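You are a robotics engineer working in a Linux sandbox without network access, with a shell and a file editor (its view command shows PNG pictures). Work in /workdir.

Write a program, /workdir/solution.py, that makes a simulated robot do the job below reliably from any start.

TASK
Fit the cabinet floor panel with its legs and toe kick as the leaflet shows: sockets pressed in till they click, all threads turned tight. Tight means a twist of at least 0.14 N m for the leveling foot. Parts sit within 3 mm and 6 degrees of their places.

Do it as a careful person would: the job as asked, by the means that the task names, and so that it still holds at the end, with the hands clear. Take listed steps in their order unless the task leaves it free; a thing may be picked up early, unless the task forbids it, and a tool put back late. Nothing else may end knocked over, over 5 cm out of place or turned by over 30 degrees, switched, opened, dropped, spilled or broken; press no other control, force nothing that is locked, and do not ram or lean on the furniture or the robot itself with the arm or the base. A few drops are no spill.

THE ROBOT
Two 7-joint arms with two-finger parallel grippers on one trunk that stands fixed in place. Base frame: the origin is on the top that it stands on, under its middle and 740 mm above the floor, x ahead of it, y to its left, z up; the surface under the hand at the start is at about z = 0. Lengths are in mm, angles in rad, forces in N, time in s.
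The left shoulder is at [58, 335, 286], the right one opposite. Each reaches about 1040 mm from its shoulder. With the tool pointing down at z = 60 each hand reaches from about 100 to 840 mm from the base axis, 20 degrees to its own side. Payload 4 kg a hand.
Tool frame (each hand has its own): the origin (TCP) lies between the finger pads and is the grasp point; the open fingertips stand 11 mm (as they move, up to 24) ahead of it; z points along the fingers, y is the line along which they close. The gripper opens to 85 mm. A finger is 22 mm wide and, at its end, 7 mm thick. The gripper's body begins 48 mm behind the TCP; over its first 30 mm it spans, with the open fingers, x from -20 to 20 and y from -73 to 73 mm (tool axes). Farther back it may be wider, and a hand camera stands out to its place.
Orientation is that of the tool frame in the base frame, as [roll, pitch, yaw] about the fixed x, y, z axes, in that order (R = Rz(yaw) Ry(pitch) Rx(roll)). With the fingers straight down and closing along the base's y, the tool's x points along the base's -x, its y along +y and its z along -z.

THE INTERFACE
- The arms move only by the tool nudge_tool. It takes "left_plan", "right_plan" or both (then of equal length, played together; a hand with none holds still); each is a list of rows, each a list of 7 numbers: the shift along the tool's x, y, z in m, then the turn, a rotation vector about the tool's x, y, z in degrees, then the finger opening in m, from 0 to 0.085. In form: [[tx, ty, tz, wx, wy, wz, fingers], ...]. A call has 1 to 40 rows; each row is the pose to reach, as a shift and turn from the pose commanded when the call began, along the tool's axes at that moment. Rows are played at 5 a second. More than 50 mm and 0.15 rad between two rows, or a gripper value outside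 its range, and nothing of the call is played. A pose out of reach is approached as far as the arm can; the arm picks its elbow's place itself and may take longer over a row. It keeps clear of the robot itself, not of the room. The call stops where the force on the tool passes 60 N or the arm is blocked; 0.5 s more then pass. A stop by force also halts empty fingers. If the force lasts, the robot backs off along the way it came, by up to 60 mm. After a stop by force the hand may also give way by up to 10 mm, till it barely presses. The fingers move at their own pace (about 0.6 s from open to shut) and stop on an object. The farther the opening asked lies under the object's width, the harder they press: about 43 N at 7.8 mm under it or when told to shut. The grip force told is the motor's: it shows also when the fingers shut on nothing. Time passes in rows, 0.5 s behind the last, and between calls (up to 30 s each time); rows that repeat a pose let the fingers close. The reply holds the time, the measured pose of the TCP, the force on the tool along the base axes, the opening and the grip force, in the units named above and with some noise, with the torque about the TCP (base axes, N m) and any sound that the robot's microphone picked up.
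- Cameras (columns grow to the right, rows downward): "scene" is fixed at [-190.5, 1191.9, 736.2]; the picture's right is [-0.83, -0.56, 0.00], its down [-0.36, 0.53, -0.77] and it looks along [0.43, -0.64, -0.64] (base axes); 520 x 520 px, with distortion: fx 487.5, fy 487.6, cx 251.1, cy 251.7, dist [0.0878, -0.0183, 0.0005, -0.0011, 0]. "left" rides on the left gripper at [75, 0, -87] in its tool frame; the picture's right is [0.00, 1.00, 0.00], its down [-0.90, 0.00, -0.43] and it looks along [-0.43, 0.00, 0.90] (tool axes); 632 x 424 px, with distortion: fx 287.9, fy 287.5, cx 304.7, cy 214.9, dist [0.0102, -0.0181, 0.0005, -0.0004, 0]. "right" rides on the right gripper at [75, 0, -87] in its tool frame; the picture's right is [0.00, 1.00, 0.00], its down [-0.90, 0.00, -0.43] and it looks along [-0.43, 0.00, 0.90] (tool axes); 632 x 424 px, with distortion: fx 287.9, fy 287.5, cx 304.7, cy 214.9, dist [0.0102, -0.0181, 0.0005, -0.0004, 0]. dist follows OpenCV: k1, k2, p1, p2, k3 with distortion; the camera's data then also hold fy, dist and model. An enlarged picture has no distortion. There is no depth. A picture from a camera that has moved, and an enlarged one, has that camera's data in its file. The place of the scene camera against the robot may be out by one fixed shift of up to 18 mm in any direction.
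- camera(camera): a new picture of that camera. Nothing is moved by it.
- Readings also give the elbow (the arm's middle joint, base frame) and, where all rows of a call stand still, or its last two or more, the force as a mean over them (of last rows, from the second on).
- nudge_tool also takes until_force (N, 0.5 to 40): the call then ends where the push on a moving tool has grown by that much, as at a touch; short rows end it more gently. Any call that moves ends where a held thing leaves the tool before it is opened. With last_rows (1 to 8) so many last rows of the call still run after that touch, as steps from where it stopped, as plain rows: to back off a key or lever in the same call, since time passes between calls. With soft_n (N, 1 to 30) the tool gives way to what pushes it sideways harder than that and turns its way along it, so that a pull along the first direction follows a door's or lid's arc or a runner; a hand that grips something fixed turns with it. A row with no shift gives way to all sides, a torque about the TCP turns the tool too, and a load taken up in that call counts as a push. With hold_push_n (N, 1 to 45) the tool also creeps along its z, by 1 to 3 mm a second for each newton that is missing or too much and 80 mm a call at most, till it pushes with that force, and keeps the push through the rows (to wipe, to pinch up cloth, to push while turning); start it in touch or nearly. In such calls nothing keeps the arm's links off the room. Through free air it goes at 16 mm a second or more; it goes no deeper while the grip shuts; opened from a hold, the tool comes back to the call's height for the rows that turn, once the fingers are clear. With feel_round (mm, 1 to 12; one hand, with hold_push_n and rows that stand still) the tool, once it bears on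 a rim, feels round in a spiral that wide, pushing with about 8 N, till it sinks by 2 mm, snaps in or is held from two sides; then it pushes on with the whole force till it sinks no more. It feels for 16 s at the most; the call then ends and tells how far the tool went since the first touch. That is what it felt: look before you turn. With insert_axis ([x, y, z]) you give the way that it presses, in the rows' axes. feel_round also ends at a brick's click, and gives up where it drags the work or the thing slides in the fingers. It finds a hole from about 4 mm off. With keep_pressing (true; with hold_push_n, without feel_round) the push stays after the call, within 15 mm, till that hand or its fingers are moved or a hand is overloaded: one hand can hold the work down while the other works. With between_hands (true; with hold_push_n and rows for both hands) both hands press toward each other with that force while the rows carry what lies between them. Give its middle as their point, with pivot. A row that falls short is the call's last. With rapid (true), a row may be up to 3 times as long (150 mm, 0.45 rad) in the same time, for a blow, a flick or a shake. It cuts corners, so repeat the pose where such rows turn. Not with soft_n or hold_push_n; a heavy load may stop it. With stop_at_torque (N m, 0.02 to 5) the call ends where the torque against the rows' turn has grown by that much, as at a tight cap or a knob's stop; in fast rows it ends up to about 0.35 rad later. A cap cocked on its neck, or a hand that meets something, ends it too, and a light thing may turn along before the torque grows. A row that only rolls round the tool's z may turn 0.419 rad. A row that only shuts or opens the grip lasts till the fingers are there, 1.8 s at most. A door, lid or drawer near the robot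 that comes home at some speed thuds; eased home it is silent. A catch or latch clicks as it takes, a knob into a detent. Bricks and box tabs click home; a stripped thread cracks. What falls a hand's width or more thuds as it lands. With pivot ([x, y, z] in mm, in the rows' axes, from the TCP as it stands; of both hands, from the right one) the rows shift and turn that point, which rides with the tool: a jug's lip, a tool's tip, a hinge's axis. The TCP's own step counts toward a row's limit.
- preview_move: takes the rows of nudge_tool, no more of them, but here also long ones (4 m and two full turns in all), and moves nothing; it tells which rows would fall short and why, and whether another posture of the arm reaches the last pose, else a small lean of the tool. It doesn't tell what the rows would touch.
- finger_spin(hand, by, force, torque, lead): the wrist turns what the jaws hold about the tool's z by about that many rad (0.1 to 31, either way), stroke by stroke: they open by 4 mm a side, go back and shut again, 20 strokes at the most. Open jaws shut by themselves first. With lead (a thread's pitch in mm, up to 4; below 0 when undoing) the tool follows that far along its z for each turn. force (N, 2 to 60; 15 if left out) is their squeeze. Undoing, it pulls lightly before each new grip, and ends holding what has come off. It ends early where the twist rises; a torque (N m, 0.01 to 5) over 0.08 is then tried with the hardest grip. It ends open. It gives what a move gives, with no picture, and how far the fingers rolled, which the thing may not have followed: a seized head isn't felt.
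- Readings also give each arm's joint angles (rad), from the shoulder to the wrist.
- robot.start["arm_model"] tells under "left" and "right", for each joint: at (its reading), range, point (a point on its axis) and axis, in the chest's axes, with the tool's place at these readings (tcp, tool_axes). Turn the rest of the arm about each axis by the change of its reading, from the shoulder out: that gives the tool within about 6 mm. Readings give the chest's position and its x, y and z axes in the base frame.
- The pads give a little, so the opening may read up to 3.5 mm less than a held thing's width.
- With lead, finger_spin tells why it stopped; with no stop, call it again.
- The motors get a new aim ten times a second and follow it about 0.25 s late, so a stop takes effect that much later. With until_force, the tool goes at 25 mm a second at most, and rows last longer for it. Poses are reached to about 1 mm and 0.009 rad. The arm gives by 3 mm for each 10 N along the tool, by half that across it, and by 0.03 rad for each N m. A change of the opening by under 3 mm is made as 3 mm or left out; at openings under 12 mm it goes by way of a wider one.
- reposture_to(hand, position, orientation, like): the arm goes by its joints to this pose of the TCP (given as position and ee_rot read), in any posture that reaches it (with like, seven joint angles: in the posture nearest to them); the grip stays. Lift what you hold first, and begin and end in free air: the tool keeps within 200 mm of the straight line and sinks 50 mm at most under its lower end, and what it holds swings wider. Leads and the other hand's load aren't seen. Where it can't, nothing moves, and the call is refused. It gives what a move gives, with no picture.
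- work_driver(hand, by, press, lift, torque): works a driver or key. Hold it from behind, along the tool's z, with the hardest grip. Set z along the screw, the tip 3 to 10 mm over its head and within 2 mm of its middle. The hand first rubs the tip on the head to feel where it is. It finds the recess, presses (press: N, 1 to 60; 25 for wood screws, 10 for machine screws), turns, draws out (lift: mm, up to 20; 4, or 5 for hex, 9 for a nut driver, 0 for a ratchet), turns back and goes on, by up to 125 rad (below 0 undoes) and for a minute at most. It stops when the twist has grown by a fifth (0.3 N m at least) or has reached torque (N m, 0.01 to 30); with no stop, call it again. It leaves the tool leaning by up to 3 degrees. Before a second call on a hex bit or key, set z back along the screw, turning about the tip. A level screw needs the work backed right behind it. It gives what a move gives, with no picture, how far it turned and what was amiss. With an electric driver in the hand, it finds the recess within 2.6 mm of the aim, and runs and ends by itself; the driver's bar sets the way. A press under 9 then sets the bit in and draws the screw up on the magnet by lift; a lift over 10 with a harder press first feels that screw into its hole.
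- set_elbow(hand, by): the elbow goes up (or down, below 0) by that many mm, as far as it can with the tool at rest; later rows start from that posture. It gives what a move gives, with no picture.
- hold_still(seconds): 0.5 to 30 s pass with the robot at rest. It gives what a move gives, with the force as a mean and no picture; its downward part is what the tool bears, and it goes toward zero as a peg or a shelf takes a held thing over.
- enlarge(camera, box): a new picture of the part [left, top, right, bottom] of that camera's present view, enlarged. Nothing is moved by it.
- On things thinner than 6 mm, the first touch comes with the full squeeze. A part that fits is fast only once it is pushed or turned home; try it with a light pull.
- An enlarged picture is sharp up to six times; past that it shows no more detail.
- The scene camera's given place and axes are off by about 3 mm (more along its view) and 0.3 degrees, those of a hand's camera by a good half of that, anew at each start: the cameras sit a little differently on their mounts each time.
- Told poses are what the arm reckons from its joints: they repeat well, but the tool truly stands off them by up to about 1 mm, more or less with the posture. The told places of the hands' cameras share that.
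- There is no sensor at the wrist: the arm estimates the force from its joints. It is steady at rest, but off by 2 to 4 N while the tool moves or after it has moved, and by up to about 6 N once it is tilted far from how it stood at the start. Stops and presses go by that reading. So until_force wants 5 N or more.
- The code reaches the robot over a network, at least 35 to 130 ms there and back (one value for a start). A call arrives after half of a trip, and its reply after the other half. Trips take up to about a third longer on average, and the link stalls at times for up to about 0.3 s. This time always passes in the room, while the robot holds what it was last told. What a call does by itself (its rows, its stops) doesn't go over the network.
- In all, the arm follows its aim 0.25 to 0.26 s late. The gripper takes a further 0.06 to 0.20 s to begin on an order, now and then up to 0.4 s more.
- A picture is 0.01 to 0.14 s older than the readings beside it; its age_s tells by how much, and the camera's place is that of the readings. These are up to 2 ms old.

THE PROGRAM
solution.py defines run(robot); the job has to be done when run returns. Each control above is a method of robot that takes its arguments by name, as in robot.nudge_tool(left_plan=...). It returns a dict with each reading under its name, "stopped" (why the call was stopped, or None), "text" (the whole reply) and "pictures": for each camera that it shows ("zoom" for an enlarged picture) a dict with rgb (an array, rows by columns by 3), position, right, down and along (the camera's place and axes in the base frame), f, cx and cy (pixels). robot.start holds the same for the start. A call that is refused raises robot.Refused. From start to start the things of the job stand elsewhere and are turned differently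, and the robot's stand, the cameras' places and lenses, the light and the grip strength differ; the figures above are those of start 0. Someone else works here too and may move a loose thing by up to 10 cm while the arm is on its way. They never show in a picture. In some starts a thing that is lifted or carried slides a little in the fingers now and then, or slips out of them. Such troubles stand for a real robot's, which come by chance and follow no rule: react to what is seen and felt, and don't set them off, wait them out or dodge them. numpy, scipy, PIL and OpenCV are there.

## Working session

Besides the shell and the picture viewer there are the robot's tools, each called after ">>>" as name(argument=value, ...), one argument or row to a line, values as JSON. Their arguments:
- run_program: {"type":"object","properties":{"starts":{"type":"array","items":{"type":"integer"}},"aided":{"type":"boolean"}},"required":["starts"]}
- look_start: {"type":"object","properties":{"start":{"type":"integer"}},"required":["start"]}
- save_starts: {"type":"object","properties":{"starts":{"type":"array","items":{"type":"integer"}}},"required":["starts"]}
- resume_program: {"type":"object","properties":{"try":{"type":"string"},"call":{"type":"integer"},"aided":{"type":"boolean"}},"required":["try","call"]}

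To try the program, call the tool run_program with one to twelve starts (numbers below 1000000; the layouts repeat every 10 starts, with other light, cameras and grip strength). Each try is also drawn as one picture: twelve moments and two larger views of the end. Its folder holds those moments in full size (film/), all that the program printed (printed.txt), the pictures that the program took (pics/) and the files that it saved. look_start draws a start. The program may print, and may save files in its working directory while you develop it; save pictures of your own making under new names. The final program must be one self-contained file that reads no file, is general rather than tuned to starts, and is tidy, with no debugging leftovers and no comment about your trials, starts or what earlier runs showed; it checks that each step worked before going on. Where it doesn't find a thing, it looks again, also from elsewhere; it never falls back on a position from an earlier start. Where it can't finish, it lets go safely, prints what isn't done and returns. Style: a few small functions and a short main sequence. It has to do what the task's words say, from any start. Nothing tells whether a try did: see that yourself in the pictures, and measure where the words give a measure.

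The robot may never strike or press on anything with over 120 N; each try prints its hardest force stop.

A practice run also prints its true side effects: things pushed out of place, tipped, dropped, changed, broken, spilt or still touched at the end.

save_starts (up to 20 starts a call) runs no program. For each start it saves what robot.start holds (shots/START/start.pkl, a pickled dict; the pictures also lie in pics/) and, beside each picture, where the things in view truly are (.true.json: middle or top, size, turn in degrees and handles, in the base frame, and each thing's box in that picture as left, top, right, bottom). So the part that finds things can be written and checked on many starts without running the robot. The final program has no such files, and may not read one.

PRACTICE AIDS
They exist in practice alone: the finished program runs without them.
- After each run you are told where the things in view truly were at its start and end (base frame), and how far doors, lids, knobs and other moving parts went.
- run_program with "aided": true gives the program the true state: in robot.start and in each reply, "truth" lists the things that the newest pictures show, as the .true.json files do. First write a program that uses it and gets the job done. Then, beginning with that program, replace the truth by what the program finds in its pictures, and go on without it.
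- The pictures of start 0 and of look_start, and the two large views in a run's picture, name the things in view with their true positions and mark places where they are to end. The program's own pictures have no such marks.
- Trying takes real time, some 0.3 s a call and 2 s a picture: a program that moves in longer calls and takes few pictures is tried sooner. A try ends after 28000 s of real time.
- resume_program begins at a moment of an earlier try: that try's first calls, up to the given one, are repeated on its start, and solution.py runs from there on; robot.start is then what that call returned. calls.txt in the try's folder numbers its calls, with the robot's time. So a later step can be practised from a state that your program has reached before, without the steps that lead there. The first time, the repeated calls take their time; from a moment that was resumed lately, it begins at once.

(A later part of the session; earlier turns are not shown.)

```bash
cd /workdir && cut -c1-200 runs/019_start3/printed.txt
```

```text
 165.1 [300.4, -128.1, 149.2] F [0.9, 0.7, -0.4] T [-0.04, 0.01, 0.03] gap 49.3 32.8 q [ 0.71  0.25  0.01  2.16 -0.    0.73 -2.26] ['2.51 times; it has an f, cx and cy of its own']
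     foot ([300.0, -129.0, 129.0], [113.0, 146.0], -103.0, 0) leg 122.0 rel 135.0
jump [0.7  0.16 0.   2.07 0.   0.91 1.4 ] [ 0.61  0.16 -0.1   2.07  0.02  0.91  1.38] [ 0.  -0.3 -0.1] [ 0.09  0.   -0.22]
 179.5 [300.2, -127.7, 172.3] F [0.4, -1.8, 1.7] T [0.34, 0.07, -0.14] gap 26.7 0.1 q [ 0.67  0.21 -0.04  2.12  0.01  0.81  1.39] []
touch 181.0 [300.4, -127.5, 168.8] F [-1.3, -0.5, 0.2] T [0.23, -0.18, -0.21] gap 26.7 0.0 q [ 0.67  0.21 -0.04  2.13  0.01  0.8   1.39] ["stopped in row 5 (right hand): the force on the tool changed 
     foot ([300.0, -128.0, 129.0], [113.0, 145.0], -103.0, 0) leg 122.0 rel 135.0
turn 186.0 [300.9, -127.4, 167.6] F [-1.9, -3.4, 17.6] T [0.0, 0.02, -0.13] gap 26.7 1.6 q [ 1.05  0.22  0.42  2.14 -0.13  0.81 -1.24] []
     foot ([300.0, -127.0, 128.0], [112.0, 144.0], 97.0, 0) leg 118.0 rel 339.0
back 189.2 [300.9, -127.1, 173.8] F [1.2, -1.9, -0.4] T [0.33, 0.07, 0.03] gap 26.4 0.0 q [-0.28  0.71 -1.5   2.09  0.79  1.14  0.5 ] []
turn 194.9 [300.0, -127.1, 166.2] F [-2.8, 1.0, 13.8] T [0.04, 0.01, -0.01] gap 26.4 0.5 q [ 0.16  0.28 -0.65  2.12  0.23  0.81 -1.65] []
     foot ([301.0, -128.0, 126.0], [110.0, 142.0], -63.0, 0) leg 116.0 rel 181.0
back 198.2 [300.7, -128.5, 170.5] F [-0.6, 2.1, 0.6] T [-0.25, -0.06, -0.05] gap 26.4 0.1 q [-0.26  0.9  -1.67  2.1   0.93  1.32  0.31] []
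turn 203.9 [300.0, -127.1, 164.6] F [0.4, -1.0, 13.7] T [0.01, 0.16, -0.1] gap 26.7 1.7 q [ 0.01  0.34 -0.85  2.12  0.35  0.83 -1.77] []
     foot ([300.0, -127.0, 125.0], [109.0, 141.0], 138.0, 0) leg 115.0 rel 23.0
back 207.0 [300.2, -127.8, 170.4] F [1.4, 0.2, -0.5] T [-0.01, 0.17, -0.01] gap 26.4 0.1 q [-0.21  1.09 -1.83  2.1   1.03  1.53  0.15] []
turn 212.7 [299.8, -127.1, 162.9] F [0.7, 0.3, 12.9] T [-0.08, 0.35, 0.0] gap 26.4 0.5 q [-0.13  0.44 -1.09  2.11  0.51  0.88 -1.96] []
     foot ([300.0, -127.0, 123.0], [107.0, 139.0], -22.0, 0) leg 113.0 rel 225.0
back 215.9 [299.6, -128.0, 168.6] F [-1.5, -0.6, 2.1] T [0.22, -0.31, -0.04] gap 26.4 0.1 q [-0.21  1.06 -1.8   2.1   1.02  1.49  0.17] []
turn 221.7 [300.9, -126.9, 161.3] F [-4.6, -0.4, 16.8] T [0.02, -0.12, -0.14] gap 26.7 1.5 q [-0.1   0.43 -1.05  2.11  0.48  0.88 -1.93] []
     foot ([301.0, -127.0, 122.0], [105.0, 138.0], 178.0, 0) leg 112.0 rel 66.0
back 224.9 [300.2, -127.8, 168.6] F [0.2, 1.3, 1.2] T [-0.2, -0.06, -0.01] gap 26.4 0.0 q [-0.22  1.03 -1.78  2.1   1.01  1.46  0.19] []
turn 230.6 [300.4, -126.8, 159.8] F [-3.5, -1.1, 16.0] T [0.21, -0.02, -0.1] gap 26.7 0.8 q [-0.09  0.41 -1.02  2.12  0.47  0.86 -1.9 ] []
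     foot ([301.0, -127.0, 120.0], [104.0, 136.0], 18.0, 0) leg 110.0 rel 268.0
back 233.8 [300.1, -127.7, 166.1] F [1.8, 1.4, -0.3] T [-0.08, 0.29, 0.06] gap 26.4 0.0 q [-0.18  1.15 -1.87  2.11  1.06  1.6   0.1 ] []
turn 239.5 [300.1, -127.0, 158.3] F [-0.6, -0.6, 14.4] T [-0.17, 0.53, -0.02] gap 26.7 0.8 q [-0.18  0.5  -1.18  2.12  0.59  0.91 -2.05] []
     foot ([301.0, -128.0, 119.0], [102.0, 135.0], -142.0, 0) leg 108.0 rel 110.0
back 242.8 [300.6, -128.3, 163.5] F [-1.3, 0.6, 1.5] T [-0.08, -0.04, -0.05] gap 26.4 0.1 q [-0.18  1.15 -1.86  2.11  1.06  1.59  0.1 ] []
turn 248.5 [300.1, -127.1, 156.6] F [-1.2, -0.1, 15.3] T [-0.28, 0.28, 0.09] gap 26.7 1.3 q [-0.17  0.5  -1.17  2.12  0.59  0.9  -2.06] []
     foot ([300.0, -127.0, 117.0], [101.0, 133.0], 58.0, 0) leg 105.0 rel 313.0
back 251.8 [300.1, -128.1, 162.0] F [-0.1, -0.5, 0.4] T [0.1, 0.05, 0.1] gap 26.4 0.0 q [-0.19  1.15 -1.86  2.12  1.07  1.58  0.1 ] []
turn 257.5 [300.0, -127.0, 155.3] F [-1.4, 0.3, 15.5] T [-0.33, 0.3, -0.03] gap 26.7 1.3 q [-0.16  0.5  -1.16  2.12  0.6   0.9  -2.05] []
     foot ([300.0, -127.0, 116.0], [99.0, 132.0], -102.0, 0) leg 102.0 rel 156.0
back 260.8 [300.6, -127.7, 161.9] F [1.2, -1.9, 1.4] T [0.34, 0.22, -0.1] gap 26.4 0.0 q [-0.17  1.18 -1.88  2.12  1.08  1.61  0.08] []
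turn 266.5 [301.3, -124.3, 154.6] F [-1.6, -2.5, 46.9] T [-0.32, 0.48, -0.03] gap 24.8 6.0 q [-0.17  0.55 -1.22  2.12  0.66  0.94 -2.11] []
     foot ([300.0, -127.0, 115.0], [99.0, 131.0], 98.0, 0) leg -36.0 rel 134.0
back 267.7 [300.0, -128.0, 161.8] F [2.1, -3.0, -1.0] T [0.57, 0.2, -0.08] gap 26.0 0.1 q [-0.23  0.58 -1.31  2.11  0.69  0.99 -2.02] ['stopped in row 3 (right hand): the held thing left the tool; the
turn 277.0 [301.0, -125.8, 154.5] F [-3.4, -5.3, 44.6] T [-0.24, 0.5, 0.12] gap 25.1 6.4 q [-0.15  0.51 -1.17  2.12  0.61  0.91 -2.05] []
     foot ([300.0, -127.0, 115.0], [99.0, 131.0], -56.0, 0) leg 169.0 rel 135.0
back 278.1 [301.0, -128.1, 161.0] F [-1.3, -0.6, 0.3] T [0.11, -0.07, -0.06] gap 26.0 0.0 q [-0.22  0.55 -1.26  2.12  0.65  0.96 -1.97] ['stopped in row 3 (right hand): the held thing left the tool; t
     foot ([300.0, -127.0, 115.0], [99.0, 131.0], -54.0, 0) leg 171.0 rel 135.0
```

```bash
cd /workdir; for r in 012 013 014 015; do echo == $r; grep -n "rel" runs/${r}_start3/printed.txt | cut -c1-100 | head -40 | awk '{printf "%s ", $NF} END{print ""}'; done; grep -n "rel" runs/011_start3/printed.txt | tail -5 | cut -c1-120
```

```text
== 012

== 013

== 014
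% 
== 015
0.2] -0.7] -0.9] -0.5] -2.3] -2.3] -1.7] -0.3] -0.2] -1.7] -1.0] -1.4] -1.7] -3.0] -2.6] -2.8] -2.5] -3.0] -3.3] 
36:     foot [99.0, 133.0] 136.0 leg -2.0 rel 138.0 sock 103.0
39:     foot [99.0, 132.0] 124.0 leg -11.0 rel 135.0 sock 104.0
42:     foot [99.0, 132.0] 112.0 leg -23.0 rel 135.0 sock 104.0
45:     foot [99.0, 132.0] 100.0 leg -35.0 rel 135.0 sock 104.0
48:     foot [99.0, 131.0] 88.0 leg -47.0 rel 135.0 sock 103.0
```

```bash
cd /workdir && for r in 012 013 014 015; do echo == $r; grep -i "rel" runs/${r}_start3/printed.txt | cut -c1-160 | head -24; done
```

```text
== 012
== 013
== 014
    print('     foot', f['foot_top_z'], f['yaw'], 'leg', l['yaw'], 'rel', (f['yaw'] - l['yaw']) % 360, 'LT', r['left_torque'], r['left_wrist_force'])
== 015
     foot [258.0, 291.0] 78.0 leg -56.0 rel 134.0 LT [-0.14, 0.18, 0.27] [0.0, 1.1, 0.2]
     foot [258.0, 290.0] 74.0 leg -61.0 rel 135.0 LT [-0.29, 0.02, -0.53] [-1.9, 1.2, -0.7]
     foot [258.0, 291.0] 68.0 leg -67.0 rel 135.0 LT [-0.42, 0.01, -0.04] [-3.9, -0.1, -0.9]
     foot [258.0, 291.0] 62.0 leg -73.0 rel 135.0 LT [-0.29, 0.04, -0.45] [-4.5, 1.2, -0.5]
     foot [257.0, 291.0] 56.0 leg -79.0 rel 135.0 LT [-0.41, -0.07, -0.56] [-3.2, 1.3, -2.3]
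     foot [257.0, 291.0] 50.0 leg -85.0 rel 135.0 LT [-0.34, -0.06, -0.32] [-4.6, 1.5, -2.3]
     foot [257.0, 291.0] 44.0 leg -91.0 rel 135.0 LT [-0.34, 0.09, -0.1] [-4.5, 1.6, -1.7]
     foot [258.0, 291.0] 39.0 leg -96.0 rel 135.0 LT [-0.15, 0.19, -0.34] [-4.3, 1.8, -0.3]
     foot [257.0, 291.0] 32.0 leg -103.0 rel 135.0 LT [-0.12, 0.23, -0.4] [-3.4, 1.1, -0.2]
     foot [257.0, 291.0] 26.0 leg -109.0 rel 135.0 LT [-0.26, 0.2, -0.43] [-2.5, 1.3, -1.7]
     foot [257.0, 291.0] 20.0 leg -115.0 rel 135.0 LT [-0.25, 0.31, -0.57] [-2.9, 2.4, -1.0]
     foot [257.0, 291.0] 15.0 leg -120.0 rel 135.0 LT [-0.39, 0.28, -0.73] [-3.0, 1.3, -1.4]
     foot [258.0, 291.0] 8.0 leg -126.0 rel 134.0 LT [-0.49, 0.36, -0.55] [-2.7, 1.0, -1.7]
     foot [258.0, 290.0] 2.0 leg -133.0 rel 135.0 LT [-0.57, 0.17, -0.29] [-3.2, 1.0, -3.0]
     foot [258.0, 290.0] -4.0 leg -138.0 rel 134.0 LT [-0.44, 0.31, -0.55] [-2.2, 1.9, -2.6]
     foot [258.0, 290.0] -10.0 leg -145.0 rel 135.0 LT [-0.52, 0.18, -0.5] [-3.5, 1.7, -2.8]
     foot [258.0, 290.0] -16.0 leg -151.0 rel 135.0 LT [-0.63, 0.09, -0.38] [-3.2, 0.9, -2.5]
     foot [258.0, 290.0] -22.0 leg -157.0 rel 135.0 LT [-0.48, 0.0, -0.32] [-2.7, 1.1, -3.0]
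     foot [258.0, 290.0] -29.0 leg -163.0 rel 134.0 LT [-0.55, -0.02, -0.73] [-1.2, 2.3, -3.3]
```

```bash
cd /workdir && cat > dev/p1_arm.py <<'E'
"""Fits a cabinet floor panel with its sockets, legs, toe kick and leveling feet.

Lengths are in mm and angles in degrees, in the robot's base frame, unless a name says otherwise.
"""
from dataclasses import dataclass, field

import cv2
import numpy as np
from numpy.linalg import norm
from scipy import ndimage
from scipy.optimize import least_squares, linear_sum_assignment
from scipy.spatial.transform import Rotation

UP = np.array([0.0, 0.0, 1.0])


class Retry(Exception):
    """A step did not work out; the job goes on from a fresh look."""


class GiveUp(Exception):
    """The job cannot be finished."""


def turn(yaw):
    return Rotation.from_euler("z", yaw, degrees=True)


def down(yaw, lean=0.0):
    """Fingers down, closing level; a positive lean tips the wrist away from the camera."""
    return Rotation.from_euler("ZY", np.stack(np.broadcast_arrays(yaw, 180.0 + lean), -1), degrees=True)


def bearing(vector):
    return np.degrees(np.arctan2(vector[1], vector[0]))


def at_height(point, z):
    return np.array([point[0], point[1], z], float)


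# ---------------------------------------------------------------- the arms

SHOULDER = np.array([60.0, 330.0, 286.0])
UPPER_ARM, FOREARM, WRIST = 421.0, 314.5, 309.5
SPAN = (256.0, 724.0)  # usable distance from shoulder to wrist
PINCH = 12.0  # parts are held this far ahead of the TCP
FLIP = Rotation.from_euler("z", np.pi)


class Hand:
    """One arm with its gripper and camera."""

    def __init__(self, robot, name):
        self.robot, self.name = robot, name
        self.side = 1 if name == "left" else -1
        self.shoulder = SHOULDER * [1, self.side, 1]
        self.signs = np.array([-self.side, 1, self.side, 1, self.side, 1, self.side])
        self.opening = 85.0
        self.load = None  # what is held, as balls (x, y, z, radius) in the tool frame
        self.camera_shift = None  # the camera's mounting error in the tool frame, once measured
        self.parked = False
        self.read(robot.start)

    def read(self, reply):
        self.p = np.array(reply[f"{self.name}_position"], float)
        self.R = Rotation.from_euler("xyz", reply[f"{self.name}_ee_rot"])
        self.q = np.array(reply[f"{self.name}_joint angles"], float)
        self.gap = reply[f"{self.name}_finger_gap"]
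        self.push = reply[f"{self.name}_wrist_force"][2]
        self.text = reply.get("text", "")
        self.stopped = reply.get("stopped")
        if self.load is not None and "left the tool" in self.text:
            self.load = None
            raise Retry("the part slipped out of the fingers")

    def play(self, shifts, turns, **options):
        rows = [[*map(float, s / 1000), *map(float, t), self.opening / 1000] for s, t in zip(shifts, turns)]
        self.parked = False
        self.read(self.robot.nudge_tool(**{f"{self.name}_plan": rows}, **options))

    def move(self, p=None, R=None, opening=None, step=40.0, **options):
        """Goes in a straight line, by `step` a row."""
        shift = np.zeros(3) if p is None else self.R.inv().apply(p - self.p)
        spin = np.zeros(3) if R is None else (self.R.inv() * R).as_rotvec(degrees=True)
        self.opening = self.opening if opening is None else float(opening)
        rows = int(np.clip(np.ceil(max(norm(shift) / step, norm(spin) / 8)), 1, 40))
        share = np.arange(1, rows + 1)[:, None] / rows
        self.play(share * shift, share * spin, **options)

    def press(self, force, rows, **options):
        """Pushes straight down on the spot."""
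        still = np.zeros((rows, 3))
        self.play(still, still, hold_push_n=force, insert_axis=self.R.inv().apply(-UP).tolist(), **options)

    def jump(self, p, R):
        """Goes by the joints, into the elbow-up posture."""
        self.parked = False
        try:
            self.read(self.robot.reposture_to(hand=self.name, position=p.tolist(), like=self.joints(p, R).tolist(),
                                              orientation=R.as_euler("xyz").tolist()))
        except self.robot.Refused as refusal:
            raise Retry(f"the {self.name} arm found no way: {refusal}") from None

    def wrist(self, p, R):
        return p - WRIST * R.apply(UP) - self.shoulder

    def joints(self, p, R):
        """Elbow-up joint angles (rad) for one pose or many."""
        w = self.wrist(p, R)
        span = norm(w, axis=-1)
        swing = np.arctan2(w[..., 1], w[..., 0])
        bend = np.arccos(np.clip((span ** 2 - UPPER_ARM ** 2 - FOREARM ** 2) / (2 * UPPER_ARM * FOREARM), -1, 1))
        lift = np.arccos(w[..., 2] / span) - np.arctan2(FOREARM * np.sin(bend), UPPER_ARM + FOREARM * np.cos(bend))
        m = (Rotation.from_euler("ZY", np.stack([swing, lift + bend], -1)).inv() * R * FLIP).as_matrix()
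        wrist = (np.arctan2(m[..., 1, 2], m[..., 0, 2]), np.arccos(np.clip(m[..., 2, 2], -1, 1)),
                 np.arctan2(m[..., 2, 1], -m[..., 2, 0]))
        return np.stack([swing, lift, 0 * lift, bend, *wrist], -1) * self.signs

    def poses(self, q):
        """Tool poses for rows of joint angles."""
        q = q * self.signs
        upper = Rotation.from_euler("ZY", q[:, 0:2])
        fore = upper * Rotation.from_euler("ZY", q[:, 2:4])
        tool = fore * Rotation.from_euler("ZYZ", q[:, 4:7]) * FLIP
        return self.shoulder + UPPER_ARM * upper.apply(UP) + FOREARM * fore.apply(UP) + WRIST * tool.apply(UP), tool

    def strain(self, p, R):
        """How awkward poses are for this arm; infinite out of reach."""
        w, q = self.wrist(p, R), np.abs(self.joints(p, R))
        span = norm(w, axis=-1)
        fine = ((SPAN[0] < span) & (span < SPAN[1]) & (norm(w[..., :2], axis=-1) > 160) & (q[..., 0] < 2.4)
                & (q[..., 4] < 1.6) & (0.2 < q[..., 5]) & (q[..., 5] < 1.95) & (q[..., 6] < 2.7))
        return np.where(fine, q[..., 6] ** 2 + 3 * q[..., 4] ** 2 + np.maximum(0, span - 560) / 25, np.inf)

    def raised(self, p, R, level):
        """The point over p at that level or more, drawn toward the shoulder where it is too far."""
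        p = at_height(p, max(p[2], level))
        w = self.wrist(p, R)
        reach = np.sqrt(SPAN[1] ** 2 - w[2] ** 2)
        return p - at_height(w, 0) * max(0, 1 - reach / norm(w[:2]))

    def hull(self, opening):
        """The hand as balls (x, y, z, radius) in the tool frame."""
        fingers = [(0, s * y, z, r) for s in (-1, 1)
                   for y, z, r in ((opening / 2 + 2, 9, 11), (opening / 2 + 7, -16, 14), (50, -56, 22))]
        body = [(0, 0, -75, 36), (0, 0, -125, 45), (0, 0, -185, 50), (0, 0, -250, 50), (0, 0, -310, 50)]
        return np.array(fingers + body + [(75, 0, -90, 30), (55, 0, -170, 35)], float)


def clearance(balls, p, R, columns):
    """For each pose, the least distance from the tool's balls to upright columns (x, y, radius, top)."""
    centres = np.reshape(p, (-1, 1, 3)) + balls[:, :3] @ R.as_matrix().reshape(-1, 3, 3).transpose(0, 2, 1)
    columns = columns[norm(columns[:, None, :2] - np.reshape(p, (-1, 3))[:, :2], axis=-1).min(1) < 400]
    beside = norm(centres[:, :, None, :2] - columns[:, :2], axis=-1) - columns[:, 2]
    above = centres[:, :, None, 2] - columns[:, 3]
    distance = np.hypot(np.maximum(beside, 0), np.maximum(above, 0)).min(2, initial=400)
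    return (np.minimum(distance, centres[:, :, 2] + 20) - balls[:, 3]).min(1)
E
python - <<'E'
import sys; sys.path.insert(0,'/workdir/dev')
from p1_arm import *
import pickle
class R: start=pickle.load(open('/workdir/shots/3/start.pkl','rb'))
for n in ('left','right'):
    h=Hand(R,n); print(h.p, h.q, h.poses(h.q[None])[0], h.joints(h.p,h.R).round(2), (h.poses(h.q[None])[1].inv()*h.R).magnitude())
h=Hand(R,'right')
print(h.poses(np.array([[-0.18,1.15,-1.87,2.11,1.06,1.6,0.1]])))
p,r=h.poses(np.array([[-0.18,1.15,-1.87,2.11,1.06,1.6,0.1]])); print(r.as_euler('xyz',degrees=True))
h=Hand(R,'left');print(h.poses(np.array([[-0.394, 0.426, 0.367, 1.443, -0.154, 1.302, -2.37]]))[0], 'should be 441.8, 608.9, 274.3')
print(R.start['stopped'] if 'stopped' in R.start else 'nostop', list(R.start))
E
```

```text
[410.2 208.7 279.6] [-0.119  0.225 -0.553  1.733  0.126  1.218  2.679] [[417.32631223 208.60975169 278.45404954]] [0.34 0.18 0.   1.75 0.   1.21 2.81] [0.00156691]
[ 408.3 -211.6  345.3] [-0.595  0.361 -1.281  1.562  0.346  1.478  2.442] [[ 422.32608245 -211.24281327  341.21030968]] [ 0.33  0.14 -0.    1.59 -0.    1.42  2.81] [0.00159717]
(array([[ 308.26205458, -115.15370685,  155.12989751]]), Rotation.from_matrix(array([[[-5.04726357e-01,  8.63273225e-01,  3.26252766e-03],
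                             [ 8.63242159e-01,  5.04736084e-01, -7.37977945e-03],
                             [-8.01748144e-03, -9.08417770e-04, -9.99967447e-01]]])))
[[-179.94794982    0.45937277  120.31426571]]
[[437.48369882 608.1646659  276.05627222]] should be 441.8, 608.9, 274.3
None ['stopped', 'text', 'time', 'left_position', 'left_ee_rot', 'left_wrist_force', 'left_torque', 'left_finger_gap', 'left_grip_force', 'left_joint angles', 'left_elbow', 'right_position', 'right_ee_rot', 'right_wrist_force', 'right_torque', 'right_finger_gap', 'right_grip_force', 'right_joint angles', 'right_elbow', 'chest position', 'chest axes', 'pictures', 'arm_model']
```

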